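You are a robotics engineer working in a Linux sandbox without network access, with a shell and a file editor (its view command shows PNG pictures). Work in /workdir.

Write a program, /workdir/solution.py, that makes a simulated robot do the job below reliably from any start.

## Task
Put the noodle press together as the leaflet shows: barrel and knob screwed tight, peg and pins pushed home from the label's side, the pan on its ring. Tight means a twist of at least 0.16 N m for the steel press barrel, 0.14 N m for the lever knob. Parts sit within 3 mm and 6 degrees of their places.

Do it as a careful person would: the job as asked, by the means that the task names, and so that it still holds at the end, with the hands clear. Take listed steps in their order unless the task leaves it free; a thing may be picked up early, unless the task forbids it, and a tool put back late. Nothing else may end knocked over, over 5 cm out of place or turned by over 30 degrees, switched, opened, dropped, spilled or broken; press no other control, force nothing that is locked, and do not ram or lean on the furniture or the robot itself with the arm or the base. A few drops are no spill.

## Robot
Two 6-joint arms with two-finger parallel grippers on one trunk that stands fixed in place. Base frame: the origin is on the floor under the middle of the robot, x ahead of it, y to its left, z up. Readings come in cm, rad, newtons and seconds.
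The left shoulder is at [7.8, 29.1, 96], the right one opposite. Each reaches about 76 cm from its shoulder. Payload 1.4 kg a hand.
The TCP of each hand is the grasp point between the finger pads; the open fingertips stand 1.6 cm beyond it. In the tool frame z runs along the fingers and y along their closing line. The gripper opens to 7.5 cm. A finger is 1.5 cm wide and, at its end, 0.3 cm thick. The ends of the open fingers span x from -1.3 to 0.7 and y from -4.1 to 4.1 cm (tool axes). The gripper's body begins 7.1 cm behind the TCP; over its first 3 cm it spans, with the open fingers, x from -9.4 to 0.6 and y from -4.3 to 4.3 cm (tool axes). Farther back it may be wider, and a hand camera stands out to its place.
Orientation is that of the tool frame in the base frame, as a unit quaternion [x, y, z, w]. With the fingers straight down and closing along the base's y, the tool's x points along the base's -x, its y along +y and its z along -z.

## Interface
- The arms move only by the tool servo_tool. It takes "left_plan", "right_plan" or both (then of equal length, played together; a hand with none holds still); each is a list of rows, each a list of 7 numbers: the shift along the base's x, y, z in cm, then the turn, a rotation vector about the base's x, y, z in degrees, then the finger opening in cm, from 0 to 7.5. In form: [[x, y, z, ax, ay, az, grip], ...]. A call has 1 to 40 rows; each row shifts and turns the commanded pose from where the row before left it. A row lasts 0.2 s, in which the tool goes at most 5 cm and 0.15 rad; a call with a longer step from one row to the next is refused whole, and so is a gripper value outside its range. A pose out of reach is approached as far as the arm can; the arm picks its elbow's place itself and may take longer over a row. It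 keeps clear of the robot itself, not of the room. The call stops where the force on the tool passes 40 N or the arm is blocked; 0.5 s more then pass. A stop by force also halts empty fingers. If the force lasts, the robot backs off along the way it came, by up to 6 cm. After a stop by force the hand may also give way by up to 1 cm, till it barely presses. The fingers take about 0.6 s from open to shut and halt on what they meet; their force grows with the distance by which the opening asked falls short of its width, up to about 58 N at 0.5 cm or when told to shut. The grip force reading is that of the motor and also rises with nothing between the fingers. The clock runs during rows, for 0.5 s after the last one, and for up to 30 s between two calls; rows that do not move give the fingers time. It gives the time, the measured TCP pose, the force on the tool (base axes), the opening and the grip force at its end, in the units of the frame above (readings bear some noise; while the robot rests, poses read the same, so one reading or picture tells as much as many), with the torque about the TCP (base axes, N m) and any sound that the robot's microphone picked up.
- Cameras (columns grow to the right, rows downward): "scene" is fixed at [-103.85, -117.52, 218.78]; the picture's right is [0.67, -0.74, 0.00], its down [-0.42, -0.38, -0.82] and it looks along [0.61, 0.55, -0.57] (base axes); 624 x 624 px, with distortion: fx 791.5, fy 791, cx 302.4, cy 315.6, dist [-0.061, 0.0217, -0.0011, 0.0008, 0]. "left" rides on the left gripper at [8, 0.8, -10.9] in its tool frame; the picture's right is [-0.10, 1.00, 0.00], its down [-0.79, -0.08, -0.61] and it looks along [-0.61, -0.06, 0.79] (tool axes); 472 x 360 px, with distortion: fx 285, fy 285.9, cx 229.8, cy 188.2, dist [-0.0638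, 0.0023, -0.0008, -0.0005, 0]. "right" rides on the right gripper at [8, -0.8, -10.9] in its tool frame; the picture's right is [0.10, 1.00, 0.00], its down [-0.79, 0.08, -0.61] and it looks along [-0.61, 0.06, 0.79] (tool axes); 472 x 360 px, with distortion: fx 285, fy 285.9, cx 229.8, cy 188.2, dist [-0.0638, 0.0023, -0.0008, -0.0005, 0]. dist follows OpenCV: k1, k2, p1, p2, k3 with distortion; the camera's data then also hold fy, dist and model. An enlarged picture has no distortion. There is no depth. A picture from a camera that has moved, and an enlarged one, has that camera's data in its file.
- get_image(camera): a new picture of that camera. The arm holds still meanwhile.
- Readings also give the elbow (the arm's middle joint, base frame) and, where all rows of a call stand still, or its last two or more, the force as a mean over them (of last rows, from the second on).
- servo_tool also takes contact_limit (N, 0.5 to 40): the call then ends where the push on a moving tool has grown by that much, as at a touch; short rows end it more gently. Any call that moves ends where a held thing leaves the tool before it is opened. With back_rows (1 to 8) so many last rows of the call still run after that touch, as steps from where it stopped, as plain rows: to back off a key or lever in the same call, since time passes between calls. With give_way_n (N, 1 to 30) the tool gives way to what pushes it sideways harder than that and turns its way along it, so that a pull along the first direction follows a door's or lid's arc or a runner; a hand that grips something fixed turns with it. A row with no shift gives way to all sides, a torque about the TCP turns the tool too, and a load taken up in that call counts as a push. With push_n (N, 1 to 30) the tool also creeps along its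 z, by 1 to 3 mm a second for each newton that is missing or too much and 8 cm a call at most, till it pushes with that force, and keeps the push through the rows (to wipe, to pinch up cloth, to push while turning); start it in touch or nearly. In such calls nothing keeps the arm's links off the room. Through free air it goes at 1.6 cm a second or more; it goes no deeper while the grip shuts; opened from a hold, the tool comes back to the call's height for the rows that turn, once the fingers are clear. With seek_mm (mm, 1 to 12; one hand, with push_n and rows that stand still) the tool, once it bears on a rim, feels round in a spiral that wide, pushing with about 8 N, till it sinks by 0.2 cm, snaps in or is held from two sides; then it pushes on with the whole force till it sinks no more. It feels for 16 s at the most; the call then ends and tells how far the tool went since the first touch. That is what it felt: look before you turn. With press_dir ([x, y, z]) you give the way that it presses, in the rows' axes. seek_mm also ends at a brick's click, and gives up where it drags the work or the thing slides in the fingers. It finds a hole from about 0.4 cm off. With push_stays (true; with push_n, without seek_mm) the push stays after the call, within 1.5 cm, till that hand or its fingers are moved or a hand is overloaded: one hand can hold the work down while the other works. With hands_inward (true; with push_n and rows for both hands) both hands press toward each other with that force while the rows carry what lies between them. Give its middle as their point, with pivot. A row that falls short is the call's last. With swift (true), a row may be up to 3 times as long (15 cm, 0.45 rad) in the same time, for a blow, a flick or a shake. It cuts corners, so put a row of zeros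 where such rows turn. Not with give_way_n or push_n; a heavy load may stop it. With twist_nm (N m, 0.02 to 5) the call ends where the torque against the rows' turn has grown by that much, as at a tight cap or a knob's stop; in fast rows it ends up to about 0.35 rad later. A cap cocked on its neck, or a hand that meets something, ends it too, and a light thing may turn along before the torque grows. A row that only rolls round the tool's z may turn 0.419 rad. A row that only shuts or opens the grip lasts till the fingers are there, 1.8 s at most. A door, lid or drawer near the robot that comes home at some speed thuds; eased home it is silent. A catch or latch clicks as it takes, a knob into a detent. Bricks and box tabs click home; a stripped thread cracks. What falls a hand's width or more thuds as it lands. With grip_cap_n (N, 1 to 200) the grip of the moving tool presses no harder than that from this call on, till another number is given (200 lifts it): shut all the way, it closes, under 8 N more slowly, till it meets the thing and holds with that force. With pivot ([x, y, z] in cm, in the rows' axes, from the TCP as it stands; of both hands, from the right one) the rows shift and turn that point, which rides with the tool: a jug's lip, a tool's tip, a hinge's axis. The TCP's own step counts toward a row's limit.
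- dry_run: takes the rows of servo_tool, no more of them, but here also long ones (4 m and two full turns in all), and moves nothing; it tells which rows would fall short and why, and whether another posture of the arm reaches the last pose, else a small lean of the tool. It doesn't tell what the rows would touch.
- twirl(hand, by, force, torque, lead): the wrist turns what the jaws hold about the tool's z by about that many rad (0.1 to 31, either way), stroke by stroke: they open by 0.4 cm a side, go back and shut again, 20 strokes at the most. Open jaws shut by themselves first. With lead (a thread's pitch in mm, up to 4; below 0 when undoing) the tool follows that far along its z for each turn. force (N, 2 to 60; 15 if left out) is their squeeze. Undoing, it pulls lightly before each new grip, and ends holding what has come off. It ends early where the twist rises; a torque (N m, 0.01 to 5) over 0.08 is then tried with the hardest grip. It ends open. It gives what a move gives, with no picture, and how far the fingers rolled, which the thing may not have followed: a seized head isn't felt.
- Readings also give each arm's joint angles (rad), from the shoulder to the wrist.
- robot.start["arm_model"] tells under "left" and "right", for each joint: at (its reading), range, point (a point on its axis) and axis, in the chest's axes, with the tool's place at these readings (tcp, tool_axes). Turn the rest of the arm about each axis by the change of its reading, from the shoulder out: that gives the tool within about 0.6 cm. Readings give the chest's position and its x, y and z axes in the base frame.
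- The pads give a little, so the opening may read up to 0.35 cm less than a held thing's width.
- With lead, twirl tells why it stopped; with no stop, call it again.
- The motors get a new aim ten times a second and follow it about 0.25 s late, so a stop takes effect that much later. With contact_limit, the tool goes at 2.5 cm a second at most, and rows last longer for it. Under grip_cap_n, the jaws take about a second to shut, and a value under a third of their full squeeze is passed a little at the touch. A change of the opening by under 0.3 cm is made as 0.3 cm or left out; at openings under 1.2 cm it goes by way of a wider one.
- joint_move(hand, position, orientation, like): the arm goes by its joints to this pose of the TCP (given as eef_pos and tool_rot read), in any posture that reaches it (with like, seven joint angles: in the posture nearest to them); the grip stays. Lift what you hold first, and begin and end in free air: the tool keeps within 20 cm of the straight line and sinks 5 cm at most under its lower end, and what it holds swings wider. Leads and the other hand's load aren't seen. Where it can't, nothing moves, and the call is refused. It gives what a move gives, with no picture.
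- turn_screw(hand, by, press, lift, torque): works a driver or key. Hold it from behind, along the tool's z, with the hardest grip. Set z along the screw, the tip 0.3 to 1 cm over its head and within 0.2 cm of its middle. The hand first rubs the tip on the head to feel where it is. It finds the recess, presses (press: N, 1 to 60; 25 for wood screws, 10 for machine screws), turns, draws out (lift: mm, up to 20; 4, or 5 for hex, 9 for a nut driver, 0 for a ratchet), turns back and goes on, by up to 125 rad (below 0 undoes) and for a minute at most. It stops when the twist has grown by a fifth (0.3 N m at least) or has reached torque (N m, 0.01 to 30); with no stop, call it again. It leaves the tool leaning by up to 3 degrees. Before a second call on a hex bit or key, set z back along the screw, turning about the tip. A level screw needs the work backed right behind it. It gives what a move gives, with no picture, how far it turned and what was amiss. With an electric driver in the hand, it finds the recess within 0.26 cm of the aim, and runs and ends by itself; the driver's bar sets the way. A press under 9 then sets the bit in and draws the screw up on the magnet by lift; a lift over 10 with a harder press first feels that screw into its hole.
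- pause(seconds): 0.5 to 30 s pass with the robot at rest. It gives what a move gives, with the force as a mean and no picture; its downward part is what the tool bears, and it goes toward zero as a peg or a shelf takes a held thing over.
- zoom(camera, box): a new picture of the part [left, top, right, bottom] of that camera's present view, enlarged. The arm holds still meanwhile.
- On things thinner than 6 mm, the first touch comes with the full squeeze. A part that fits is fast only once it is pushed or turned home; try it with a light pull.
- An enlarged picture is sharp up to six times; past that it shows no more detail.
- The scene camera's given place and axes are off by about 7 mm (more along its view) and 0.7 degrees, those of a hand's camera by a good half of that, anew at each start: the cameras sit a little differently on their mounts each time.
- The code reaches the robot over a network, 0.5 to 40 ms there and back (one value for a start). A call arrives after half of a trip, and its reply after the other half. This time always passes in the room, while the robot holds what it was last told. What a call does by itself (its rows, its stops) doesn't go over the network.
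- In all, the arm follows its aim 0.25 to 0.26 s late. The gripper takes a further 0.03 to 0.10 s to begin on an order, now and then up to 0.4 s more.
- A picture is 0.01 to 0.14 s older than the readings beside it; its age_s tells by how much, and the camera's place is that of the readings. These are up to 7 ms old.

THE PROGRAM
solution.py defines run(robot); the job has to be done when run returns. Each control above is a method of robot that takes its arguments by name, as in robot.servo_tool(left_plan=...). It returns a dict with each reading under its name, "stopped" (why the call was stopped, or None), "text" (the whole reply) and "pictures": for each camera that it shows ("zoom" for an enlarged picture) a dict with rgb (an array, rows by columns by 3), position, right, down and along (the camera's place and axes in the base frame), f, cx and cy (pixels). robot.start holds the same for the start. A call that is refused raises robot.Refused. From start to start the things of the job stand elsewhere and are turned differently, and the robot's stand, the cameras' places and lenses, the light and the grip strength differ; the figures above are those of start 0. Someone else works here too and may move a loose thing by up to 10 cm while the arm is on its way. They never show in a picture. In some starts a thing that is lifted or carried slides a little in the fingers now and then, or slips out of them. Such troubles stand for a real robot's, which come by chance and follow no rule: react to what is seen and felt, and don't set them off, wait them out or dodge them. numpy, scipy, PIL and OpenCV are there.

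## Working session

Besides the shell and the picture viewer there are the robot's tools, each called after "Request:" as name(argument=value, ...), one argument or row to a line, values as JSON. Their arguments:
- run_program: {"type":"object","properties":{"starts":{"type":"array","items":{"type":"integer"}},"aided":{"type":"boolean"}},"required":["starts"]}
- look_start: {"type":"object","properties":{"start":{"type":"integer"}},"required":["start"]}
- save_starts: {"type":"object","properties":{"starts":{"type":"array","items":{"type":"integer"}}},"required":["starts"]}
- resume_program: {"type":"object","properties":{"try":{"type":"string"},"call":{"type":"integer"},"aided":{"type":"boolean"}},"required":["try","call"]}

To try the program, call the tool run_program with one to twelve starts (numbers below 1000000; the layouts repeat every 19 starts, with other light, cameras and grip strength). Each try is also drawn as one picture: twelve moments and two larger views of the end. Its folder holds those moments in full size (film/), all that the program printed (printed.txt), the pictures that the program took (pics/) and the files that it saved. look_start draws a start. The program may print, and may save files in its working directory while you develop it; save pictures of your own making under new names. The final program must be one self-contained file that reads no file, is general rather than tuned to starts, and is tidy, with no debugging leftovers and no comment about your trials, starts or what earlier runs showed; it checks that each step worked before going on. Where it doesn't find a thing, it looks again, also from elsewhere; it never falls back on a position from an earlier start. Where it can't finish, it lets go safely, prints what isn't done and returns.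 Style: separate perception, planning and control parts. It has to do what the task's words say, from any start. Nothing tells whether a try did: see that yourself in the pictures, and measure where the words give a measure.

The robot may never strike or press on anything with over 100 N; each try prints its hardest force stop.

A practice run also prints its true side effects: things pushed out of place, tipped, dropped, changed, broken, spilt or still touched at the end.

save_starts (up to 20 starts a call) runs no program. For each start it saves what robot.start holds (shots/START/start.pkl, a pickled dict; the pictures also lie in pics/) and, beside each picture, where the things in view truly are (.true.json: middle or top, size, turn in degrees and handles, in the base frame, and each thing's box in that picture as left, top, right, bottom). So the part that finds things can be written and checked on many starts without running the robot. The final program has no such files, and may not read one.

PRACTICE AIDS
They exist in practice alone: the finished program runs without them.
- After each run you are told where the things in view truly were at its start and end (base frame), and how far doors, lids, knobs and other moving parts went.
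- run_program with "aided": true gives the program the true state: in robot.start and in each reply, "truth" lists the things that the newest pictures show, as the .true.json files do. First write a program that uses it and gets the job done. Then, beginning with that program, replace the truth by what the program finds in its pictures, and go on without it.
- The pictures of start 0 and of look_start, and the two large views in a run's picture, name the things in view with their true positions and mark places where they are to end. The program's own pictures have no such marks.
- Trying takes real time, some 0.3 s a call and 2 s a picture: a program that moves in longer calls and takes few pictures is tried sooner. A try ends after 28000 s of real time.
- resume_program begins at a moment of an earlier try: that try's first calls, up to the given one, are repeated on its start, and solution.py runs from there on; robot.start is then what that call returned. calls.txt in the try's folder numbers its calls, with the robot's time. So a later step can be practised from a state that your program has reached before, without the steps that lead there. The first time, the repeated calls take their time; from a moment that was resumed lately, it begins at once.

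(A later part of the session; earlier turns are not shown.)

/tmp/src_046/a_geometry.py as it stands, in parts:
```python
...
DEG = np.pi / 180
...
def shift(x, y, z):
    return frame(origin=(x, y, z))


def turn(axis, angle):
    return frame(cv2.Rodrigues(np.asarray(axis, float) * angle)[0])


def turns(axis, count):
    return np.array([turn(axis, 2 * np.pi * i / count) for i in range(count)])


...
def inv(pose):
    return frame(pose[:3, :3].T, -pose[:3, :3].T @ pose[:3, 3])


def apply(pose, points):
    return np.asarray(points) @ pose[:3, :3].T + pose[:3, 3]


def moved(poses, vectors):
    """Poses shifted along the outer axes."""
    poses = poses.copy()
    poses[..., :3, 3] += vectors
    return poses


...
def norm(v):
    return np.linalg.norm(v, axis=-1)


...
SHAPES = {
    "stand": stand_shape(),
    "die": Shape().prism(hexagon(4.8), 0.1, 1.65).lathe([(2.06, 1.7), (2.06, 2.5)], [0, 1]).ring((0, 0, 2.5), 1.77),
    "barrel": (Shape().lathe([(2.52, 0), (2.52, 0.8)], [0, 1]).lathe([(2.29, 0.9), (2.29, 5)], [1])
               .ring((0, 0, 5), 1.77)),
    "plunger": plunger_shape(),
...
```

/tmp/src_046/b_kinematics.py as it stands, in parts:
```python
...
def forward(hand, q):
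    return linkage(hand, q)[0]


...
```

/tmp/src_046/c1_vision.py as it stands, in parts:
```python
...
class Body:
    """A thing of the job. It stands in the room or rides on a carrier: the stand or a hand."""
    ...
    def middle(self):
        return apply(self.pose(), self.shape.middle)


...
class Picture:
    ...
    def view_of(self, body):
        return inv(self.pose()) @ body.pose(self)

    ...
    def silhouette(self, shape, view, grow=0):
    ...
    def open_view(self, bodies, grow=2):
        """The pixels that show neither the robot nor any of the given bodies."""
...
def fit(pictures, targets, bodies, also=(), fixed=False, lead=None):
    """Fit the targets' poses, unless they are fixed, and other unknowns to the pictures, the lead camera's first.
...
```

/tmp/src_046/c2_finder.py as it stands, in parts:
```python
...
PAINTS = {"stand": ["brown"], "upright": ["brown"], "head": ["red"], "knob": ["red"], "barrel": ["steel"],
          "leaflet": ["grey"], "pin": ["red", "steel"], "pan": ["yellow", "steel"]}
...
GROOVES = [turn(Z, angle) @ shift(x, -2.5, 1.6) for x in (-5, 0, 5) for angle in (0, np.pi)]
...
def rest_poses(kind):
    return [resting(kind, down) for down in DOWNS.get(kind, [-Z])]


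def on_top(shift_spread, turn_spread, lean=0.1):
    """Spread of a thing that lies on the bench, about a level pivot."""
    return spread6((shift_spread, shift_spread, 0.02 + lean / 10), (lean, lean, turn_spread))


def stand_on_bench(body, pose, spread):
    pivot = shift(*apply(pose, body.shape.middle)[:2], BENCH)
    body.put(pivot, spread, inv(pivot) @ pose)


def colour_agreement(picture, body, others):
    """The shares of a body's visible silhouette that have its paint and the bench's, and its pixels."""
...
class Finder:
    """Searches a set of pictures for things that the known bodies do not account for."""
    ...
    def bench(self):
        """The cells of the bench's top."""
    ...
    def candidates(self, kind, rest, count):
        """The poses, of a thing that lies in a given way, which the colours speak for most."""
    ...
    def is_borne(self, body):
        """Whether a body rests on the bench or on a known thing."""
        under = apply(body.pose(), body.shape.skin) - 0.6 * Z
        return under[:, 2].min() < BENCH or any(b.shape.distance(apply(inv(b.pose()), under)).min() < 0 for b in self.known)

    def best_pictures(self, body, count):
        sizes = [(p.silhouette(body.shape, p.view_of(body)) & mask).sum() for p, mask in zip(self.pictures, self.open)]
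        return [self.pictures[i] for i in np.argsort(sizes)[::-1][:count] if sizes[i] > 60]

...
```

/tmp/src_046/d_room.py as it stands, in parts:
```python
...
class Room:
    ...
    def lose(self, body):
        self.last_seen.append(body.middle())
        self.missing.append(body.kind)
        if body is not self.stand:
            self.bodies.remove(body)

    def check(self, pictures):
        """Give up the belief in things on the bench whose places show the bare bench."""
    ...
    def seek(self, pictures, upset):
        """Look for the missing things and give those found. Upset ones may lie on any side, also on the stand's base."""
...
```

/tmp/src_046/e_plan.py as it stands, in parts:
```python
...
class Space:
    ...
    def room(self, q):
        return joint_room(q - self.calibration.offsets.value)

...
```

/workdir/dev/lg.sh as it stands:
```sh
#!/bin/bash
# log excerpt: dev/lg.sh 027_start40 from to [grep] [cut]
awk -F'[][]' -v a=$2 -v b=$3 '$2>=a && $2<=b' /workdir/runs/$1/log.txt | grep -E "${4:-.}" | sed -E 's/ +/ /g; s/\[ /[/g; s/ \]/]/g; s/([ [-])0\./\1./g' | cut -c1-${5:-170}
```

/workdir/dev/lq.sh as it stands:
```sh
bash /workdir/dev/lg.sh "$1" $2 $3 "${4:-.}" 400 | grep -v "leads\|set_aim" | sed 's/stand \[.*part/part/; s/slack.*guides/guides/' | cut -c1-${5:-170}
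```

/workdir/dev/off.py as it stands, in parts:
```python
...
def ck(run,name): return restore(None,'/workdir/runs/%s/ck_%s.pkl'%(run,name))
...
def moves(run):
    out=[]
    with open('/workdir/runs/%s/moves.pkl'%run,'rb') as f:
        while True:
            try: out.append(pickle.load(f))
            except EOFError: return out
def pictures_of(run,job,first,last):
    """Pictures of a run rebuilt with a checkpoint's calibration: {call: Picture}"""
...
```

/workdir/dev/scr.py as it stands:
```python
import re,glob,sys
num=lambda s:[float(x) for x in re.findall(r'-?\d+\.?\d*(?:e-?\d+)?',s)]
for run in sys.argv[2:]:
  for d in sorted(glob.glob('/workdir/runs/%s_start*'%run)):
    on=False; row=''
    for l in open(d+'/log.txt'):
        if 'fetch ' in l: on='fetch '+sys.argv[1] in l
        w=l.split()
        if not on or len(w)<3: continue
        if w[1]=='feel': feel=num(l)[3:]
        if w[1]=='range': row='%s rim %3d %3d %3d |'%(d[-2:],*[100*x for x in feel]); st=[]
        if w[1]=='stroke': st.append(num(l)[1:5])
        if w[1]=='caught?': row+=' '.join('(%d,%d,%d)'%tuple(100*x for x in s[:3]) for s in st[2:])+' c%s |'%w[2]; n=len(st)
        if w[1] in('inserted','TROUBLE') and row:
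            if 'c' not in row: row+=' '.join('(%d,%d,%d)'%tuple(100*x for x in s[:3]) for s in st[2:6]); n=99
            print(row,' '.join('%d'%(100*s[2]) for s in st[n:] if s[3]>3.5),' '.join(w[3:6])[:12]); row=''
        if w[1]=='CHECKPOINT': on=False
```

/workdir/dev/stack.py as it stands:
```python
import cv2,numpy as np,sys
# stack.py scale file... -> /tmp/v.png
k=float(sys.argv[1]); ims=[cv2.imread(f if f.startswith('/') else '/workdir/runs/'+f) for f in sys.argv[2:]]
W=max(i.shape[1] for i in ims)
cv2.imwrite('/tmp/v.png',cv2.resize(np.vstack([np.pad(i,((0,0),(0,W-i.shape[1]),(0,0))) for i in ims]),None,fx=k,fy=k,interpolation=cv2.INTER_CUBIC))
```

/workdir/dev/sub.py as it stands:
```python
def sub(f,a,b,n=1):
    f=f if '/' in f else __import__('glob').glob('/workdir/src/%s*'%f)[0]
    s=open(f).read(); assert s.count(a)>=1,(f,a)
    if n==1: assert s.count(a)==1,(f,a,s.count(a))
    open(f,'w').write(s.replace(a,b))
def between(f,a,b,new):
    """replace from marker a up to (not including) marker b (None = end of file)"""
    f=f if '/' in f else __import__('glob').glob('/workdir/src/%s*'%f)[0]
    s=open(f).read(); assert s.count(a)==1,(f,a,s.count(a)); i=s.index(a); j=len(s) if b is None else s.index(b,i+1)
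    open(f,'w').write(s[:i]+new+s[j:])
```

View /tmp/v.png

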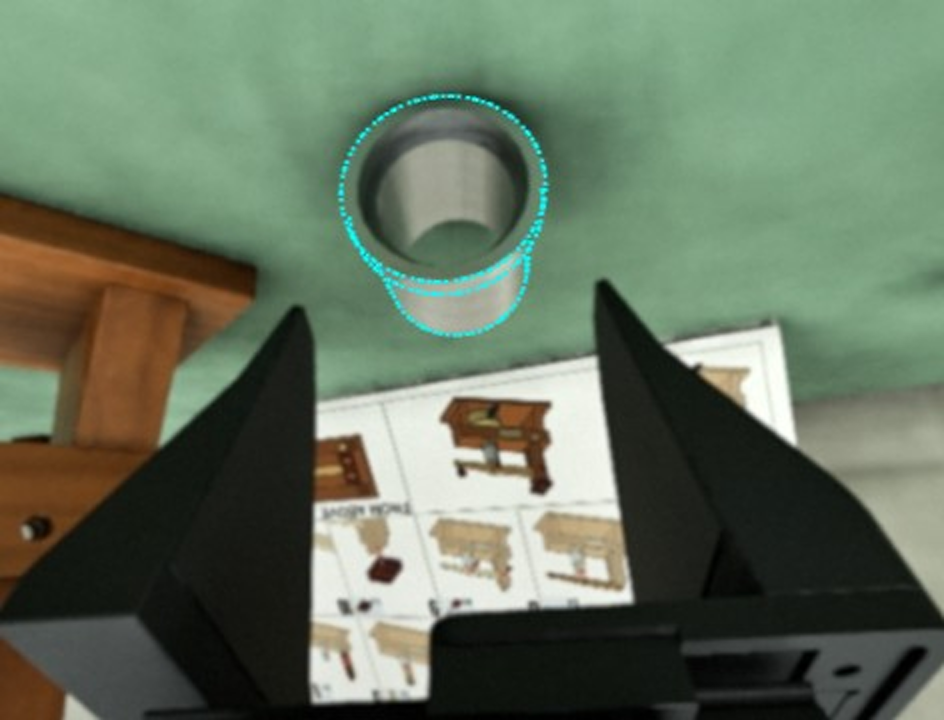

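View /tmp/v2.png

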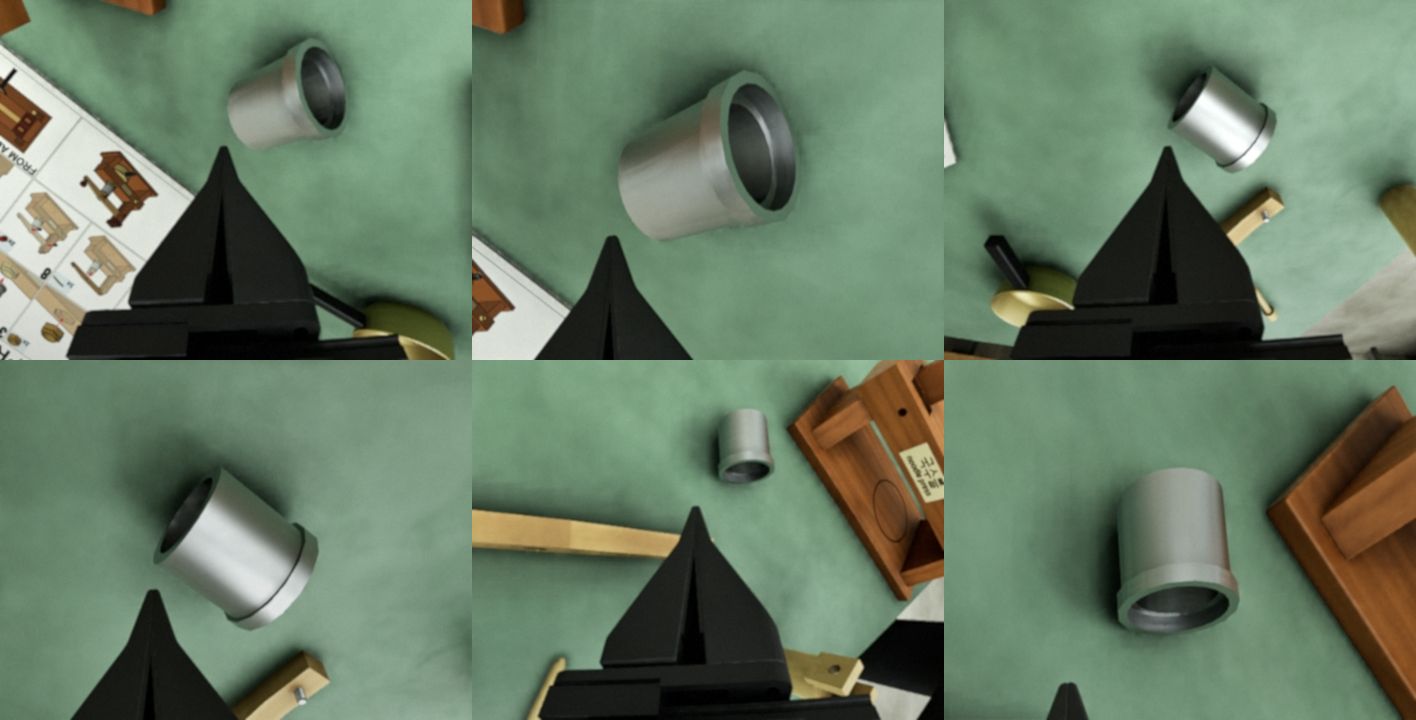

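```bash
cd /workdir && grep -n "def paints" -A32 src/c1_vision.py; cat > /tmp/p5.py <<'EOF'
exec(open('/workdir/dev/off.py').read())
run='046_start103'; job=ck(run,'die'); room=job.room
b=[b for b in room.bodies if b.kind=='barrel'][0]; room.bodies.remove(b)
for first,last in((264,290),(291,321),(438,465),(569,585),(586,605),(606,656)):
    P=pictures_of(run,job,first,last); pics=list(P.values())
    zooms=[c for c,p in P.items() if p.focal[0]>330]
    print(first,last,len(pics),'zooms',zooms)
    f=Finder(pics,room.bodies,room.top)
    rests=[moved(rest,h*Z) for h in (0,1.6) for rest in rest_poses('barrel')]
    for k,rest in enumerate(rests):
        for colour,pose in f.candidates('barrel',rest,4 if k==0 else 2):
            body=Body('barrel',np.eye(4),np.ones(6)); stand_on_bench(body,pose,on_top(0.5+body.shape.radius/25,8,2.5))
            if not f.is_borne(body) or norm(body.middle()[:2]-(50.3,46))>6: continue
            pp=f.best_pictures(body,5); q,e=fit(pp,[body],f.known)[body]
            sh=np.array([colour_agreement(p,body,f.known) for p in pp]).reshape(-1,3); paint,green=sh[:,2]@sh[:,:2]/max(sh[:,2].sum(),1)
            print('   ',k,round(colour,2),pose[:3,2],'->',body.middle(),body.pose()[:3,2],'q %.2f n %d paint %.2f green %.2f'%(q,e,paint,green))
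EOF
python3 /tmp/p5.py
```

```text
175:    def paints(self):
176-        """How much each pixel looks like each paint, judged against the bench's green."""
177-        if self._paints is None:
178-            logs = np.log(cv2.GaussianBlur(self.rgb.astype(np.float32), (0, 0), 0.9) + 8)
179-            chroma, light = logs[..., ::2] - logs[..., 1:2], logs.mean(-1)
180-            greenish = (chroma[..., 0] < -0.09) & (chroma[..., 1] < -0.02) & (light > 3.9)
181-            bench = np.median(chroma[greenish], 0) if greenish.sum() > 3000 else np.float32([-0.21, -0.21])
182-            a, b = np.moveaxis(chroma - bench - 0.21, -1, 0)
183-            hue, depth = np.arctan2(b, a) / np.float32(DEG), np.hypot(a, b)
184-            paints = {name: np.clip((depth - least) / 0.07, 0, 1) * np.exp(-0.5 * (wrap(hue - mean, 360) / spread) ** 4)
185-                      for name, (mean, spread, least) in HUES.items()}
186-            paints["grey"] = np.clip((0.17 - depth) / 0.07, 0, 1)
187-            usual = cv2.blur(paints["green"] * light, (61, 61)) / (cv2.blur(paints["green"], (61, 61)) + 1e-4)
188-            odd = np.clip((np.abs(light - usual) - 0.12) / 0.4, 0, 1)
189-            paints["steel"] = np.maximum(np.minimum(paints["green"] + paints["grey"], 1) * odd, 0.7 * paints["grey"])
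190-            self._paints = {name: (255 * np.clip(p, 0, 1)).astype(np.uint8) for name, p in paints.items()}
191-        return self._paints
192-
193-    def silhouette(self, shape, view, grow=0):
194-        mask = np.zeros(self.rgb.shape[:2], np.uint8)
195-        for hull in shape.hulls:
196-            seen = apply(view, hull)
197-            if seen[:, 2].max() > 2:
198-                seen[:, 2] = np.maximum(seen[:, 2], 1.0)
199-                cv2.fillConvexPoly(mask, cv2.convexHull(np.round(self.project(seen)).astype(np.int32)), 1)
200-        return cv2.dilate(mask, np.ones((2 * grow + 1,) * 2, np.uint8)) > 0
201-
202-    def open_view(self, bodies, grow=2):
203-        """The pixels that show neither the robot nor any of the given bodies."""
204-        back = inv(self.pose())
205-        covered = self.silhouette(self.gripper, back @ self.stance.pose(), 5).astype(np.uint8)
206-        for centres, radii in [s.balls() for s in self.stances.values() if s is not self.stance]:
207-            for centre, radius in zip(apply(back, centres), radii):
264 290 12 zooms [284, 287, 290]
    0 1.1 [0. 0. 1.] -> [50.09 45.96 76.57] [ 0.03 -0.06  1.  ] q 0.12 n 1750 paint 0.50 green 0.20
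    0 0.83 [0. 0. 1.] -> [47.27 46.82 75.25] [ 0.07 -0.11  0.99] q 0.04 n 1599 paint 0.28 green 0.55
    0 0.73 [0. 0. 1.] -> [50.5  45.69 76.03] [-0.03  0.03  1.  ] q 0.06 n 1735 paint 0.54 green 0.16
    0 0.67 [0. 0. 1.] -> [50.53 46.15 76.35] [ 0.02 -0.    1.  ] q 0.10 n 1685 paint 0.53 green 0.19
    1 1.06 [ 0. -0. -1.] -> [50.71 45.7  76.64] [ 0.03 -0.05 -1.  ] q 0.17 n 1293 paint 0.50 green 0.23
    1 0.9 [ 0. -0. -1.] -> [47.98 46.33 76.27] [ 0.05  0.   -1.  ] q 0.07 n 1248 paint 0.32 green 0.48
    2 1.19 [ 0.98  0.19 -0.05] -> [50.83 45.31 75.93] [ 0.97 -0.24  0.03] q 0.07 n 1215 paint 0.53 green 0.15
    2 1.17 [-0.98 -0.19 -0.05] -> [51.34 45.83 75.92] [-0.98  0.21  0.01] q 0.10 n 1276 paint 0.51 green 0.22
291 321 14 zooms [315, 318, 321]
    0 1.1 [0. 0. 1.] -> [50.81 45.89 75.89] [ 0.05 -0.11  0.99] q 0.03 n 1680 paint 0.58 green 0.14
    0 0.82 [0. 0. 1.] -> [50.65 45.43 75.91] [ 0.07 -0.11  0.99] q 0.04 n 1704 paint 0.56 green 0.15
    0 0.78 [0. 0. 1.] -> [47.5 45.5 76.5] [0. 0. 1.] q 0.00 n 1513 paint 0.35 green 0.48
    0 0.71 [0. 0. 1.] -> [48.5 48.  76.5] [0. 0. 1.] q 0.01 n 1533 paint 0.30 green 0.58
    1 1.09 [ 0. -0. -1.] -> [50.5  45.76 76.1 ] [-0.01  0.1  -0.99] q 0.21 n 1246 paint 0.55 green 0.16
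    1 0.84 [ 0. -0. -1.] -> [49.93 45.86 76.18] [ 0.07  0.04 -1.  ] q 0.04 n 1073 paint 0.54 green 0.19
    2 1.16 [-0.98 -0.19 -0.05] -> [50.7  45.67 76.56] [-0.96  0.28 -0.02] q 0.09 n 1406 paint 0.54 green 0.17
    2 1.16 [ 0.98  0.19 -0.05] -> [50.6  45.43 76.15] [ 0.98 -0.17  0.07] q 0.06 n 1301 paint 0.56 green 0.14
438 465 12 zooms [458, 462, 465]
    0 1.14 [0. 0. 1.] -> [50.11 45.86 76.37] [0.01 0.09 1.  ] q 0.11 n 1688 paint 0.50 green 0.22
    0 0.8 [0. 0. 1.] -> [50.81 45.56 75.93] [-0.02  0.09  1.  ] q 0.10 n 1626 paint 0.50 green 0.19
    0 0.73 [0. 0. 1.] -> [50.41 45.84 76.  ] [0.05 0.12 0.99] q 0.09 n 1527 paint 0.51 green 0.19
    0 0.72 [0. 0. 1.] -> [47.34 46.82 75.62] [-0.06  0.21  0.98] q 0.08 n 1633 paint 0.24 green 0.63
    1 1.12 [ 0. -0. -1.] -> [50.05 45.45 76.53] [-0.05  0.   -1.  ] q 0.14 n 1247 paint 0.48 green 0.25
    1 0.78 [ 0. -0. -1.] -> [49.74 44.45 76.32] [ 0.01  0.01 -1.  ] q 0.06 n 1128 paint 0.42 green 0.33
    2 1.18 [ 0.98  0.19 -0.05] -> [51.06 45.45 75.76] [ 0.99 -0.13  0.09] q 0.07 n 1160 paint 0.52 green 0.17
    2 1.17 [-0.71  0.71 -0.05] -> [50.49 45.37 76.67] [-0.83  0.56 -0.07] q 0.16 n 1276 paint 0.50 green 0.19
569 585 6 zooms []
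    0 0.91 [0. 0. 1.] -> [49.86 46.13 77.23] [-0.02 -0.    1.  ] q 0.28 n 218 paint 0.48 green 0.24
    0 0.85 [0. 0. 1.] -> [48.89 45.32 76.94] [ 0.01 -0.08  1.  ] q 0.23 n 215 paint 0.53 green 0.17
    0 0.78 [0. 0. 1.] -> [50.67 45.06 75.74] [-0.06  0.03  1.  ] q 0.33 n 209 paint 0.57 green 0.07
    1 0.92 [ 0. -0. -1.] -> [50.43 45.97 75.97] [-0.07  0.03 -1.  ] q 0.28 n 159 paint 0.50 green 0.20
    1 0.89 [ 0. -0. -1.] -> [50.23 45.19 76.05] [-0.07 -0.06 -1.  ] q 0.36 n 155 paint 0.54 green 0.12
    2 1.09 [ 0.19  0.98 -0.05] -> [49.41 45.41 75.92] [ 0.12  0.99 -0.04] q 0.32 n 142 paint 0.57 green 0.12
    2 1.03 [ 0.83  0.55 -0.05] -> [50.52 45.15 75.96] [ 0.87  0.48 -0.04] q 0.28 n 149 paint 0.52 green 0.15
586 605 8 zooms []
    0 0.93 [0. 0. 1.] -> [49.86 45.   76.63] [-0.02 -0.03  1.  ] q 0.31 n 234 paint 0.57 green 0.07
    0 0.77 [0. 0. 1.] -> [49.92 44.99 76.57] [-0.03 -0.03  1.  ] q 0.31 n 230 paint 0.57 green 0.07
    0 0.68 [0. 0. 1.] -> [50.08 44.87 76.36] [-0.05 -0.    1.  ] q 0.27 n 232 paint 0.57 green 0.06
    1 0.94 [ 0. -0. -1.] -> [50.09 45.04 76.17] [-0.04 -0.   -1.  ] q 0.34 n 165 paint 0.54 green 0.09
    1 0.75 [ 0. -0. -1.] -> [49.32 45.37 76.29] [ 0.15 -0.02 -0.99] q 0.31 n 167 paint 0.57 green 0.09
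    2 1.05 [-0.71  0.71 -0.05] -> [49.76 45.91 76.51] [-0.77  0.61 -0.18] q 0.31 n 162 paint 0.52 green 0.14
    2 1.04 [ 0.83  0.55 -0.05] -> [50.58 45.37 75.79] [ 0.9   0.43 -0.07] q 0.27 n 163 paint 0.53 green 0.13
606 656 24 zooms [650, 653, 656]
    0 1.17 [0. 0. 1.] -> [50.17 45.98 76.73] [-0.03 -0.01  1.  ] q 0.14 n 1735 paint 0.54 green 0.19
    0 0.84 [0. 0. 1.] -> [50.59 45.62 76.22] [-0.08  0.08  0.99] q 0.06 n 1628 paint 0.57 green 0.15
    0 0.79 [0. 0. 1.] -> [47.6  46.44 75.26] [ 0.2  -0.04  0.98] q 0.04 n 1208 paint 0.36 green 0.45
    0 0.69 [0. 0. 1.] -> [50.17 45.95 76.28] [ 0.   -0.03  1.  ] q 0.06 n 1589 paint 0.55 green 0.17
    1 1.18 [ 0. -0. -1.] -> [50.16 44.99 76.67] [ 0.  0. -1.] q 0.16 n 1262 paint 0.51 green 0.22
    1 0.83 [ 0. -0. -1.] -> [48.3  46.14 76.14] [-0.1   0.01 -1.  ] q 0.05 n 1076 paint 0.39 green 0.39
    2 1.24 [ 0.98  0.19 -0.05] -> [50.02 45.57 76.64] [ 0.98 -0.21 -0.06] q 0.06 n 1146 paint 0.53 green 0.17
    2 1.22 [-1.    0.   -0.05] -> [50.89 45.64 75.85] [-0.93  0.37  0.03] q 0.26 n 1227 paint 0.57 green 0.14
```

```bash
cd /workdir && bash dev/lq.sh 046_start95 1140 1460 | grep -v "^\[[0-9]*\] \(route\|measure\)" | cut -c1-230 | head -50; ls runs/046_start95/fit_*knob* | head -12 | tr '\n' ' '
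```

```text
[1145] miss [.04 .03 -.] [.03 -.22 .02] line [-.09 .02 -1.] 2 .99
[1146] feel .09 -.0 [-.01 -.07 1.91]
[1147] feel .11 .19 [. -.06 1.89]
[1148] feel .21 .29 [-.03 -.03 1.79]
[1149] feel .23 .46 [-.02 -.02 1.77]
[1150] stirred .8 [.19 -.11 1.2]
[1151] push .0 at [.09 .02 .09] [.13 -.08 .2] F [-6.32 2.49 2.62]
[1152] push 3.7 at [.07 -.1 -.13] [.02 -.09 .1] F [.15 .82 7.6]
[1153] push 4.0 at [.09 -.01 -.16] [.02 -.12 .09] F [.15 -.71 7.1]
[1153] inserted head block True True short by -.16
[1160] inspect head block .74 [-.01 .03 .01] [.29 -.14 -.29]
[1160] CHECKPOINT head block real 2192 s
[1160] relay knob right [49.5 6.5 -.64] 3.99 .0
[1162] refind knob .15 42 [.8 2.92 .22 -.]
[1162] refind knob .19 46 [1.82 1.8 .09 -.02]
[1162] refind knob .21 35 [2.99 5.97 -.01 .1]
[1162] TROUBLE the knob is not where it was
[1163] search ['knob'] 3
[1192] found [('pin', array([48.65, 29.34, -2.74]), np.float64(1.0)), ('barrel', array([37.23, 21.64, -2.74]), np.float64(1.0))]
[1192] search ['knob'] 4
[1224] found [('barrel', array([37.23, 21.64, -2.74]), np.float64(1.0)), ('knob', array([64.2 , 4.12, -1.56]), np.float64(0.41))]
[1226] refind knob .73 60 [.33 .09 -.04 .]
[1230] pull knob left [-.31 -.4 -.41] [.3 -1.9 4.8]
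[1231] pull knob left [-3.17 1.66 -3.3] [4.8 -1.5 -1.5]
[1234] refind knob .02 51 [. . . .]
[1234] refind knob .0 48 [. . . .]
[1234] refind knob .0 59 [. . . .]
[1234] TROUBLE the knob is not where it was
[1235] search ['knob'] 3
[1263] found [('barrel', array([37.23, 21.64, -2.74]), np.float64(1.0)), ('knob', array([64.16, 4.34, -1.91]), np.float64(0.39))]
[1265] refind knob .76 58 [-.13 -.39 .04 -.02]
[1268] pull knob left [-.26 -.03 -.24] [-9.4 4.3 4.8]
[1269] pull knob left [-2.73 1.77 -2.98] [5. -.9 -2.5]
[1272] refind knob .0 58 [. . . .]
[1272] refind knob .0 56 [. . . .]
[1272] refind knob .0 59 [. . . .]
[1272] TROUBLE the knob is not where it was
[1273] search ['knob'] 3
[1300] found [('barrel', array([37.23, 21.64, -2.74]), np.float64(1.0)), ('knob', array([63.15, 4.74, -2.]), np.float64(0.36))]
[1302] refind knob .77 56 [.29 .18 -.04 -.02]
[1306] pull knob left [.05 -.26 -.33] [-.8 -.8 5.4]
[1307] pull knob left [-2.9 1.59 -2.97] [5.7 -3. -2.7]
[1310] refind knob .0 62 [. . . .]
[1310] refind knob .0 59 [. . . .]
[1310] refind knob .0 60 [. . . .]
[1310] TROUBLE the knob is not where it was
[1311] search ['knob'] 3
[1338] found [('barrel', array([37.23, 21.64, -2.74]), np.float64(1.0)), ('knob', array([61.6 , 5.17, -2.51]), np.float64(0.41))]
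[1338] relay knob right [48. 9.5 2.13] 5.02 .35
[1342] refind knob .68 55 [-.27 .16 -.2 -.09]
runs/046_start95/fit_1162_knob.jpg runs/046_start95/fit_1226_knob.jpg runs/046_start95/fit_1234_knob.jpg runs/046_start95/fit_1265_knob.jpg runs/046_start95/fit_1272_knob.jpg runs/046_start95/fit_1302_knob.jpg runs/046_start95/fit_1310_knob.jpg runs/046_start95/fit_1342_knob.jpg runs/046_start95/fit_1360_knob.jpg runs/046_start95/fit_1364_knob.jpg runs/046_start95/fit_1396_knob.jpg runs/046_start95/fit_1408_knob.jpg 
```

```bash
cd /workdir && cat > /tmp/e7.py <<'EOF'
exec(open('/workdir/dev/sub.py').read())
between('c2','    def find(self, kind','HELD_SPREAD = ','''    def judge(self, kind, candidates, lean):
        """Fit a body at each candidate's pose; gives the score, the quality and the body of those that will do."""
        for colour, pose in candidates:
            body = Body(kind, np.eye(4), np.ones(6))
            angle = 10 if kind == "die" else np.clip(40 / body.shape.radius, 3, 8)
            stand_on_bench(body, pose, on_top(0.5 + body.shape.radius / 25, angle, lean))
            if self.is_borne(body):
                pictures = self.best_pictures(body, 5)
                quality, edges = fit(pictures, [body], self.known)[body]
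                paint, green, _ = colour_agreement(pictures, body, self.known)
                if quality > 0.4 and edges > 30 and paint > min(0.3, 1.5 - 2 * quality):
                    yield quality + 0.4 * (paint - green) + 0.2 * colour, quality, body

    def find(self, kind, rests, count=4, lean=0.1):
        """The best-fitting body of a kind, or None. Colours do not tell which way a squat thing on its side points."""
        candidates = [(colour + 0.25 * (rest is rests[0]), pose) for rest in rests
                      for colour, pose in self.candidates(kind, rest, count if rest is rests[0] else 2)]
        middles = [(colour, pose, shift(*apply(pose, SHAPES[kind].middle))) for colour, pose in candidates]
        spun = [(colour, middle @ spin @ inv(middle) @ pose) for colour, pose, middle in middles for spin in turns(Z, 15)[1:]
                if abs(pose[2, 2]) < 0.9 and SHAPES[kind].radius < 5]
        if kind in ("pin", "peg"):
            candidates += [(0.85, b.pose() @ groove) for b in self.known if b.kind == "rest" for groove in GROOVES]
        if kind == "die":
            candidates = [(colour, pose @ turn(Z, a * DEG)) for colour, pose in candidates for a in (0, 20, 40)]
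        if kind == "stand":
            candidates = [(colour, pose @ end) for colour, pose in candidates for end in turns(Z, 2)]
        found = list(self.judge(kind, candidates, lean))
        if all(quality < 0.6 for _, quality, _ in found):
            found += self.judge(kind, spun, lean)
        return max(found, key=lambda f: f[0])[2] if found else None


''')
between('c2','def colour_agreement(','class Finder','''def colour_agreement(pictures, body, others):
    """The shares of a body's visible silhouettes that have its paint and the bench's, and the pixels of each."""
    own, bare, counts = 0.0, 0.0, []
    for picture in pictures:
        mask = picture.silhouette(body.shape, picture.view_of(body))
        if mask.any():
            eye, paints = picture.pose()[:3, 3], picture.paints()
            mask &= picture.open_view([b for b in others if b is not body and
                                       norm(b.middle() - eye) - b.shape.radius < norm(body.middle() - eye)], 0)
            own += sum(paints[p][mask].sum() for p in set(PAINTS.get(body.kind, ["yellow"])))
            bare += np.maximum(paints["green"][mask] - 2.0 * paints["steel"][mask], 0).sum()
        counts.append(mask.sum())
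    return own / 255 / max(sum(counts), 1), bare / 255 / max(sum(counts), 1), counts


''')
between('d','    def check(self','    def seek(','''    def check(self, pictures):
        """Give up the belief in things on the bench whose places show the bare bench."""
        for body in [b for b in self.bodies if b.carrier is None and b.kind not in self.missing]:
            paint, bare, counts = colour_agreement(pictures, body, self.bodies)
            if sum(counts) > 150 and bare > paint + 0.15:
                stand_on_bench(body, body.pose(), on_top(0.5, 3))
                if fit([p for p, count in zip(pictures, counts) if count > 30], [body], self.bodies)[body][0] < 0.42:
                    self.lose(body)

''')
EOF
python3 /tmp/e7.py; grep -n "colour_agreement" src/*.py dev/*.py; cat > /tmp/p5.py <<'EOF'
exec(open('/workdir/dev/off.py').read())
import time
print({k:round(s.radius,1) for k,s in SHAPES.items()})
for run,name,kind,spans in (('046_start103','die','barrel',((264,290),(291,321),(438,465),(569,585),(586,605),(606,656),(699,716))),('046_start95','head_block','knob',((1163,1192),(1163,1180),(1193,1224)))):
  job=ck(run,name); room=job.room
  b=[b for b in room.bodies if b.kind==kind][0]; room.bodies.remove(b)
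  for first,last in spans:
    pics=list(pictures_of(run,job,first,last).values()); t0=time.time()
    f=Finder(pics,room.bodies,room.top)
    body=f.find(kind,[moved(rest,h*Z) for h in (0,1.6) for rest in rest_poses(kind)],lean=2.5)
    print(first,last,len(pics),body and (body.middle(),body.pose()[:3,2],fit(f.best_pictures(body,5),[body],f.known)[body]),'%.0fs'%(time.time()-t0))
EOF
python3 /tmp/p5.py
```

```text
src/c2_finder.py:52:def colour_agreement(pictures, body, others):
src/c2_finder.py:168:                paint, green, _ = colour_agreement(pictures, body, self.known)
src/d_room.py:56:            paint, bare, counts = colour_agreement(pictures, body, self.bodies)
{'stand': np.float64(19.4), 'die': np.float64(3.0), 'barrel': np.float64(3.5), 'plunger': np.float64(5.5), 'upright': np.float64(8.6), 'peg': np.float64(5.2), 'lever': np.float64(14.1), 'pin': np.float64(3.8), 'head': np.float64(4.4), 'knob': np.float64(2.0), 'pan': np.float64(9.0), 'rest': np.float64(7.4), 'block': np.float64(7.3), 'leaflet': np.float64(26.6)}
264 290 12 (array([50.43, 45.66, 76.38]), array([ 0.92, -0.38, -0.06]), (0.498188664267134, 1160)) 9s
291 321 14 (array([50.36, 45.71, 76.47]), array([ 0.92, -0.38, -0.08]), (0.46190380276749443, 1359)) 9s
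438 465 12 (array([50.47, 45.72, 76.32]), array([ 0.92, -0.39, -0.06]), (0.4500557365962827, 1222)) 9s
569 585 6 (array([50.21, 45.61, 76.51]), array([ 0.93, -0.37, -0.03]), (0.4686511858149986, 149)) 3s
586 605 8 (array([50.36, 45.67, 76.41]), array([ 0.92, -0.39, -0.04]), (0.5081095019968541, 157)) 3s
606 656 24 (array([50.28, 45.65, 76.61]), array([ 0.92, -0.38, -0.06]), (0.4933643669074008, 1266)) 10s
699 716 6 (array([50.42, 45.54, 76.45]), array([ 0.92, -0.39, -0.04]), (0.5741456131923023, 79)) 2s
1163 1192 12 (array([64.59,  2.86, 74.96]), array([-0.26, -0.85,  0.45]), (0.47273884515834597, 470)) 15s
1163 1180 5 (array([63.76,  2.73, 75.42]), array([-0.29, -0.86,  0.43]), (0.7642027293405962, 104)) 11s
1193 1224 14 (array([63.76,  2.59, 75.49]), array([-0.25, -0.88,  0.41]), (0.37185359348221186, 492)) 15s
```

```bash
cd /workdir && python3 dev/scr.py knob 046 | cut -c1-200; for s in 103 95 93; do grep -h "shove" runs/046_start$s/log.txt | tail -5 | tr '\n' ' '; echo; grep -h "inspect knob\|inspect fork\|inspect lever\|centre" runs/046_start$s/log.txt | cut -c1-120; done; cat > /tmp/p6.py <<'EOF'
exec(open('/workdir/dev/off.py').read())
E=[]
for s in range(93,105):
    ms=moves('046_start%d'%s)
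    for i,m in enumerate(ms):
        if m['who'][-2:]==['close_on','set_grip'] :
            j=i-1
            while ms[j]['who'][-2]=='settle': j-=1
            if ms[j]['who'][-3:-1]==['close_on','glide']: E.append((round(float(norm((forward(m['hand'],ms[i-1]['read'])-forward(m['hand'],ms[j]['read']))[:3,3])),2),round(float(norm(ms[j]['force'])),1),s,m['call']))
print(len(E),sorted(E)[-8:],sorted(E,key=lambda e:e[1])[-8:])
EOF
python3 /tmp/p6.py; grep -n "SHINY" src/*.py
```

```text
00 rim   3  13  57 |(6,-11,48) (-11,4,45) (-12,-2,46) c0.5 | 13 15 21 21 19 19 27 22 True True sh
01 rim   2  17  55 |(3,-5,51) (0,-6,44) (-1,4,51) (-7,18,43) c0.43 | 16 27 11 12 27 10 26 17 True True sh
02 rim  -3  12  66 |(5,-6,51) (-11,14,45) (-3,28,53) (5,28,48) c0.42 | -1 9 10 1 5 13 9 1 True True sh
03 rim -10  33  65 |(15,-17,56) (17,-13,53) (7,-27,52) (-31,-8,48) c0.5 | 17 15 12 18 26 20 19 19 True True sh
04 rim -10  20  59 |(5,-4,47) (-9,7,41) (-4,35,35) (15,32,41) c0.44 | 42 31 50 44 32 42 42 38 True True sh
93 rim   1  10  61 |(3,3,60) (12,-25,44) (-10,-33,52) (-28,-10,47) c0.48 | 4 23 10 17 24 21 18 13 True True sh
94 rim -18  32  61 |(22,4,52) (30,-6,50) (12,-30,50) (-6,-8,40) c0.51 | 13 19 16 5 18 17 13 13 True True sh
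95 rim  -4  15  53 |(9,-7,47) (42,-52,38) (10,-60,54) (-41,-51,45) c0.45 | 24 17 24 27 26 20 21 21 True True sh
97 rim -10  19  77 |(1,5,52) (-4,-1,45) (-3,5,54) (-6,4,47) c0.43 | 9 16 10 6 10 11 5 4 True True sh
98 rim  -9   1  61 |(2,2,51) (-4,8,50) (4,2,54) (3,8,47) c0.41 | 9 17 13 12 17 18 12 7 True True sh
99 rim  -7   8  64 |(4,10,56) (-3,2,50) (-4,5,52) (-8,11,48) c0.42 | 10 18 22 16 22 18 22 22 True True sh
[1699] shove [ 0.02 -0.05  0.12] [1700] shove [ 0.15 -0.07  0.28] [1701] shove [-0.35  0.02  0.24] [1702] shove [ 0.02 -0.01  0.09] [1703] shove [ 0.01 -0.01  0.11] 
[1042] to centre [0.03 0.03 0.28]
[1042] centred [0.03 0.03 0.28] [-0.13 -0.25  0.14]
[1379] inspect lever 0.78 [-0.01  0.04  0.04] [-0.38 -0.02 -0.35]
[1553] inspect fork pin 0.7 [-0.03  0.09 -0.04] [ 1.27 -0.    0.13]
[1812] to centre [ 0.16 -0.22 -0.22]
[1816] centred [ 0.03 -0.05  0.09] [-0.02  0.15 -0.02]
[1825] inspect knob 0.78 [-0.03 -0.08  0.15] [ 1.05 -0.39 -0.  ]
[1830] inspect fork pin 0.68 [-0.08  0.03  0.04] [ 0.78  0.   -0.15]
[1453] shove [ 0.06 -0.01  0.17] [1454] shove [0.36 0.15 0.38] [1455] shove [-0.09  0.04  0.09] [1456] shove [0.09 0.1  0.23] [1457] shove [0.08 0.12 0.2 ] 
[289] to centre [0.23 0.01 0.17]
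[294] centred [ 0.15 -0.04  0.16] [-0.1   0.15  0.1 ]
[619] inspect lever 0.78 [-0.06  0.12  0.68] [ 0.04  2.64 -0.19]
[622] inspect lever 0.77 [-0.04  0.11  0.68] [ 0.02  2.61 -0.23]
[631] inspect lever 0.75 [-0.05  0.1   0.69] [-0.2   2.53 -0.13]
[634] inspect lever 0.74 [-0.04  0.09  0.67] [-0.18  2.47 -0.09]
[662] inspect lever 0.76 [0.   0.11 0.04] [ 0.32 -0.02 -0.14]
[1057] inspect fork pin 0.77 [ 0.04 -0.05  0.02] [ 0.31 -0.    0.2 ]
[1564] to centre [ 0.05 -0.18 -0.18]
[1566] centred [-0.02 -0.08 -0.1 ] [-0.05 -0.02  0.1 ]
[1575] inspect knob 0.78 [-0.03 -0.13  0.02] [ 1.87  0.58 -0.  ]
[1580] inspect fork pin 0.68 [-0.05 -0.05 -0.07] [ 1.69 -0.   -0.71]
[924] shove [-0.   -0.07  0.26] [925] shove [0.29 0.01 0.36] [926] shove [-0.19 -0.03  0.16] [927] shove [ 0.09 -0.    0.33] [928] shove [ 0.08 -0.01  0.23] 
[289] to centre [-0.19  0.05  0.22]
[294] centred [-0.18  0.    0.18] [ 0.05 -0.09 -0.07]
[630] inspect lever 0.81 [-0.02 -0.08  0.06] [-0.14  0.19  0.06]
[815] inspect fork pin 0.73 [-0.06  0.07 -0.04] [ 0.45  0.   -0.41]
[1032] to centre [-0.01 -0.07 -0.28]
[1032] centred [-0.01 -0.07 -0.28] [0.03 0.03 0.04]
[1040] inspect knob 0.77 [ 0.09 -0.1  -0.01] [-0.02  0.33  0.  ]
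[1045] inspect fork pin 0.69 [-0.05  0.02 -0.05] [ 0.95 -0.   -0.25]
275 [(0.54, 10.6, 102, 1127), (0.57, 7.9, 99, 160), (0.58, 9.8, 96, 148), (0.61, 3.0, 93, 118), (0.61, 11.2, 104, 647), (0.62, 10.3, 93, 1059), (0.66, 12.4, 103, 1604), (0.72, 2.6, 94, 290)] [(0.13, 13.1, 103, 1565), (0.07, 13.1, 103, 1622), (0.12, 13.5, 104, 424), (0.0, 13.8, 103, 1841), (0.21, 13.9, 102, 886), (0.0, 14.3, 104, 218), (0.0, 14.6, 100, 783), (0.25, 25.1, 102, 80)]
src/c1_vision.py:131:SHINY = (0.2, 2.0, 2.0)
src/c1_vision.py:225:        slope = norm((profile[:, 2:] - profile[:, :-2]) * np.float32(SHINY if shiny else 1)) / 2
```

```bash
cd /workdir && bash dev/lq.sh 046_start95 560 800 | grep -v "^\[[0-9]*\] \(route\|drive\|backer\)" | cut -c1-170 | head -110
```

```text
[560] line up lever .67
[568] hold lever .63 .45 [.24 .03 -.1 -.01 -.02 -.] down [.51 .01 .86]
[568] measure [(0.74, 268), (0.63, 483), (0.72, 282), (0.78, 745)] part [-.21 -.02 .23 -. .02 .01] guides [.04 .06 -.]
[573] measure [(0.72, 587), (0.64, 967), (0.76, 569), (0.74, 1395)] part [-. -.04 -.02 . . .01] guides [.02 .13 .]
[578] miss [.08 -. -.01] [-.25 -.89 .06] line [-.07 .06 -1.] 1 1.32
[579] feel .15 -.0 [-.03 -.05 3.25]
[580] feel .54 -.0 [-.08 -.03 2.86]
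[581] push .0 at [-.12 .21 1.98] [.38 .17 .07] F [-3.83 4.02 2.9]
[582] push .9 at [.1 .07 .52] [-.16 -.45 -.09] F [-4.07 3.47 2.6]
[583] push .0 at [-.18 .04 -.11] [.26 .34 -.13] F [-2.94 4.08 1.29]
[583] inserted lever's end True True short by -.11
[595] measure [(0.74, 752), (0.7, 603), (0.75, 1705)] part [-. -.02 .02 -. . .01] guides [-.03 -.02 -.03]
[600] miss [-.06 .02 -.] [.86 1.63 .01] line [.01 -.01 -1.] 1 1.2
[601] feel -.38 .14 [.52 -.04 2.98]
[602] feel -.01 -.0 [.52 -.05 2.61]
[603] feel .02 .17 [.52 -.06 2.58]
[604] feel .03 .35 [.53 -.02 2.57]
[605] stirred .06 [.47 -.05 2.54]
[606] stirred .1 [.42 -.02 2.5]
[607] stirred .48 [.62 .17 2.12]
[608] push .0 at [.29 .2 1.18] [.46 .54 .08] F [-4.64 3.39 1.61]
[609] push .5 at [-.02 .11 .5] [.28 .44 -.13] F [2.7 .7 4.9]
[610] push 2.4 at [.06 .1 .18] [.06 .01 -.34] F [2.66 1.37 5.1]
[611] push 6.4 at [.07 .08 .1] [-.09 -.06 -.34] F [2.5 -.31 9.59]
[612] snug [-.05 .08 .25]
[612] inserted lever True True short by .25
[619] measure [(0.74, 536), (0.75, 603), (0.78, 1011)] part [-.08 .08 -.13 . .05 -.] guides [.07 .05 .01]
[619] inspect lever .78 [-.06 .12 .68] [.04 2.64 -.19]
[622] measure [(0.74, 835), (0.74, 845), (0.77, 1553)] part [-.06 .06 -.13 . .05 -.] guides [.07 .03 .01]
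[622] inspect lever .77 [-.04 .11 .68] [.02 2.61 -.23]
[622] TROUBLE the lever is off its seat
[631] measure [(0.69, 535), (0.71, 509), (0.75, 937)] part [-. .01 .02 -. -. .] guides [.06 .05 .01]
[631] inspect lever .75 [-.05 .1 .69] [-.2 2.53 -.13]
[634] measure [(0.71, 813), (0.72, 731), (0.74, 1439)] part [-. .01 .02 -. -. .] guides [.06 .05 .02]
[634] inspect lever .74 [-.04 .09 .67] [-.18 2.47 -.09]
[637] grip lever left 1.72 [-.02 .02 -.05 . . .]
[645] measure [(0.68, 954), (0.67, 1053), (0.42, 1864)] part [.01 .01 .04 -.01 . .] guides [.04 .05 .02]
[646] miss [-. -.03 .] [-.19 -.36 .13] line [.02 -.01 -1.] 1 .74
[647] feel -.2 -.0 [.41 .01 2.8]
[648] feel -.01 .0 [.39 -.02 2.61]
[649] feel .23 -.0 [.37 -.03 2.37]
[650] feel .35 .08 [.42 -.04 2.25]
[651] feel .62 .0 [.41 -.03 1.98]
[652] push .0 at [.47 -.01 .78] [-.08 -.1 .27] F [-4.7 3.75 1.61]
[653] push .0 at [.12 -.03 -.02] [.26 -.21 -.04] F [.76 .76 4.4]
[654] push 4.0 at [.19 -. -.09] [.1 -.28 -.29] F [.07 .4 9.]
[655] snug [-.13 .02 .05]
[655] inserted lever True True short by .05
[662] measure [(0.72, 515), (0.74, 555), (0.76, 986)] part [. .08 . .01 -. -.] guides [.03 .01 .03]
[662] inspect lever .76 [. .11 .04] [.32 -.02 -.14]
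[662] CHECKPOINT lever real 1332 s
[662] relay pin right [46.71 5.82 2.02] 5.22 .0
[664] refind pin .6 111 [.12 -.06 -.13 -.]
[664] refind pin .6 112 [.12 -.06 -.13 -.]
[664] refind pin .59 111 [.11 -.06 -.12 -.]
[670] grip pin right 1.45 [-.04 .1 -.12 -. .01 .]
[673] hold pin .68 .48 [-.13 -.05 .35 .01 -.02 .02] down [.42 -. .91]
[680] refind pin .56 113 [-.38 -.15 -.1 .01]
[680] refind pin .57 113 [-.39 -.15 -.09 .01]
[680] refind pin .56 113 [-.39 -.15 -.09 .01]
[680] fetch pivot pin left 3.2 [. . -1.] eye 118
[684] refind pin .5 103 [.36 -.31 -.02 -.01]
[684] refind pin .51 103 [.36 -.31 -.02 -.01]
[684] refind pin .5 103 [.36 -.31 -.02 -.01]
[687] grip pin left 1.45 [.04 -.02 -.05 -. -. -.]
[688] line up pivot pin .8
[696] hold pin .53 .41 [-.08 -.08 .07 . .07 -.01] down [. .86 .51]
[696] measure [(0.65, 238), (0.73, 369), (0.69, 419)] part [-.24 -.02 .39 . -.05 -.] guides [-.05 -.06 .]
[701] measure [(0.65, 464), (0.72, 762), (0.63, 849)] part [-. -.01 .02 . -.03 -.] guides [-.03 -.07 .01]
[707] measure [(0.63, 564), (0.73, 796), (0.58, 866)] part [.07 .02 -.15 -. .01 -.] guides [. .01 .04]
[713] measure [(0.64, 479), (0.73, 766), (0.61, 856)] part [-.05 . .12 -. -.01 -.] guides [-.03 -.07 .01]
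[721] measure [(0.63, 563), (0.73, 774), (0.63, 870)] part [.13 .01 -.22 -. .01 -.] guides [.02 .01 .04]
[723] miss [.02 -.01 -.02] [.54 -.35 -.62] line [.41 .91 -.01] 4 .58
[724] feel -.31 .05 [-.22 -5.91 .]
[725] feel -.24 .19 [-.2 -5.84 -.01]
[726] feel .11 .0 [-.06 -5.49 -.03]
[727] feel .2 .11 [-. -5.4 -.01]
[728] feel .29 .22 [.02 -5.31 -.03]
[729] feel .31 .4 [.01 -5.29 -.05]
[730] stirred .47 [.04 -5.13 .06]
[734] measure [(0.67, 338), (0.77, 563), (0.74, 426)] part [-.03 .02 .04 -. -. .] guides [.01 .11 .04]
[734] seen .24 [-.1 -. -.06]
[734] inserted pivot pin False False short by 5.36
[741] hold pin .53 .09 [-.06 .02 .07 -. .01 .] down [.02 .87 .49]
[741] measure [(0.7, 229), (0.73, 354), (0.71, 464)] part [.16 .01 -.23 -. -.01 -.] guides [-. .02 .01]
[746] measure [(0.7, 468), (0.72, 676), (0.69, 924)] part [-. . . -. -. .] guides [-.03 .03 .01]
[748] miss [.01 -. .] [.08 .04 .73] line [.41 .91 -.] 1 .44
[749] feel -.28 .0 [-.12 -5.88 -.05]
[750] feel -.05 -.0 [. -5.65 -.06]
[751] feel .12 .0 [.07 -5.48 -.04]
[752] feel .15 .17 [.08 -5.45 -.04]
[753] feel .19 .33 [.07 -5.41 -.07]
[754] stirred .22 [-.13 -5.38 .28]
[758] measure [(0.69, 289), (0.75, 402), (0.71, 485)] part [.03 . -.03 -. -. .] guides [-.05 .13 .01]
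[758] seen -.02 [.11 . .55]
[758] inserted pivot pin False False short by 5.62
[765] SLID pin .45 .96 [-.35 -.07 .57 . -.05 .] down [. .88 .48]
[765] measure [(0.66, 288), (0.72, 355), (0.67, 427)] part [.04 .02 -.19 -. .05 .] guides [-.03 -.06 .]
[771] measure [(0.65, 587), (0.73, 764), (0.67, 862)] part [.02 .03 -.05 -. .01 -.] guides [.02 -.01 .04]
[772] miss [.01 -. -.04] [.42 -1.86 -.73] line [.41 .91 -.] 1 1.05
[773] feel -.15 -.0 [-.2 -5.75 -.03]
[774] feel -.19 .24 [-.22 -5.79 -.02]
[775] feel -.06 .32 [-.17 -5.66 -.03]
[776] stirred .22 [-.04 -5.38 -.05]
[780] measure [(0.65, 339), (0.76, 551), (0.74, 421)] part [.06 .03 -.09 -. -. .] guides [.01 .11 .04]
[780] seen .15 [-.07 . -.04]
[780] inserted pivot pin False False short by 5.45
[787] hold pin .55 .21 [-.06 .01 .17 -. -. -.] down [.01 .88 .47]
[787] measure [(0.68, 159), (0.77, 342), (0.69, 464)] part [.12 .01 -.21 -. . .] guides [-.04 -.01 .01]
[794] measure [(0.66, 335), (0.74, 682), (0.7, 922)] part [.12 .02 -.18 -. -. .] guides [-.03 -. .01]
```

```bash
cd /workdir && bash dev/lq.sh 046_start95 795 1115 "seen\|stirred\|inserted\|inspect\|TROUBLE\|fetch\|CHECK" | cut -c1-170 | head -60; python3 dev/stack.py 1.5 046_start95/fit_0734_pin.jpg
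```

```text
(no output)
```

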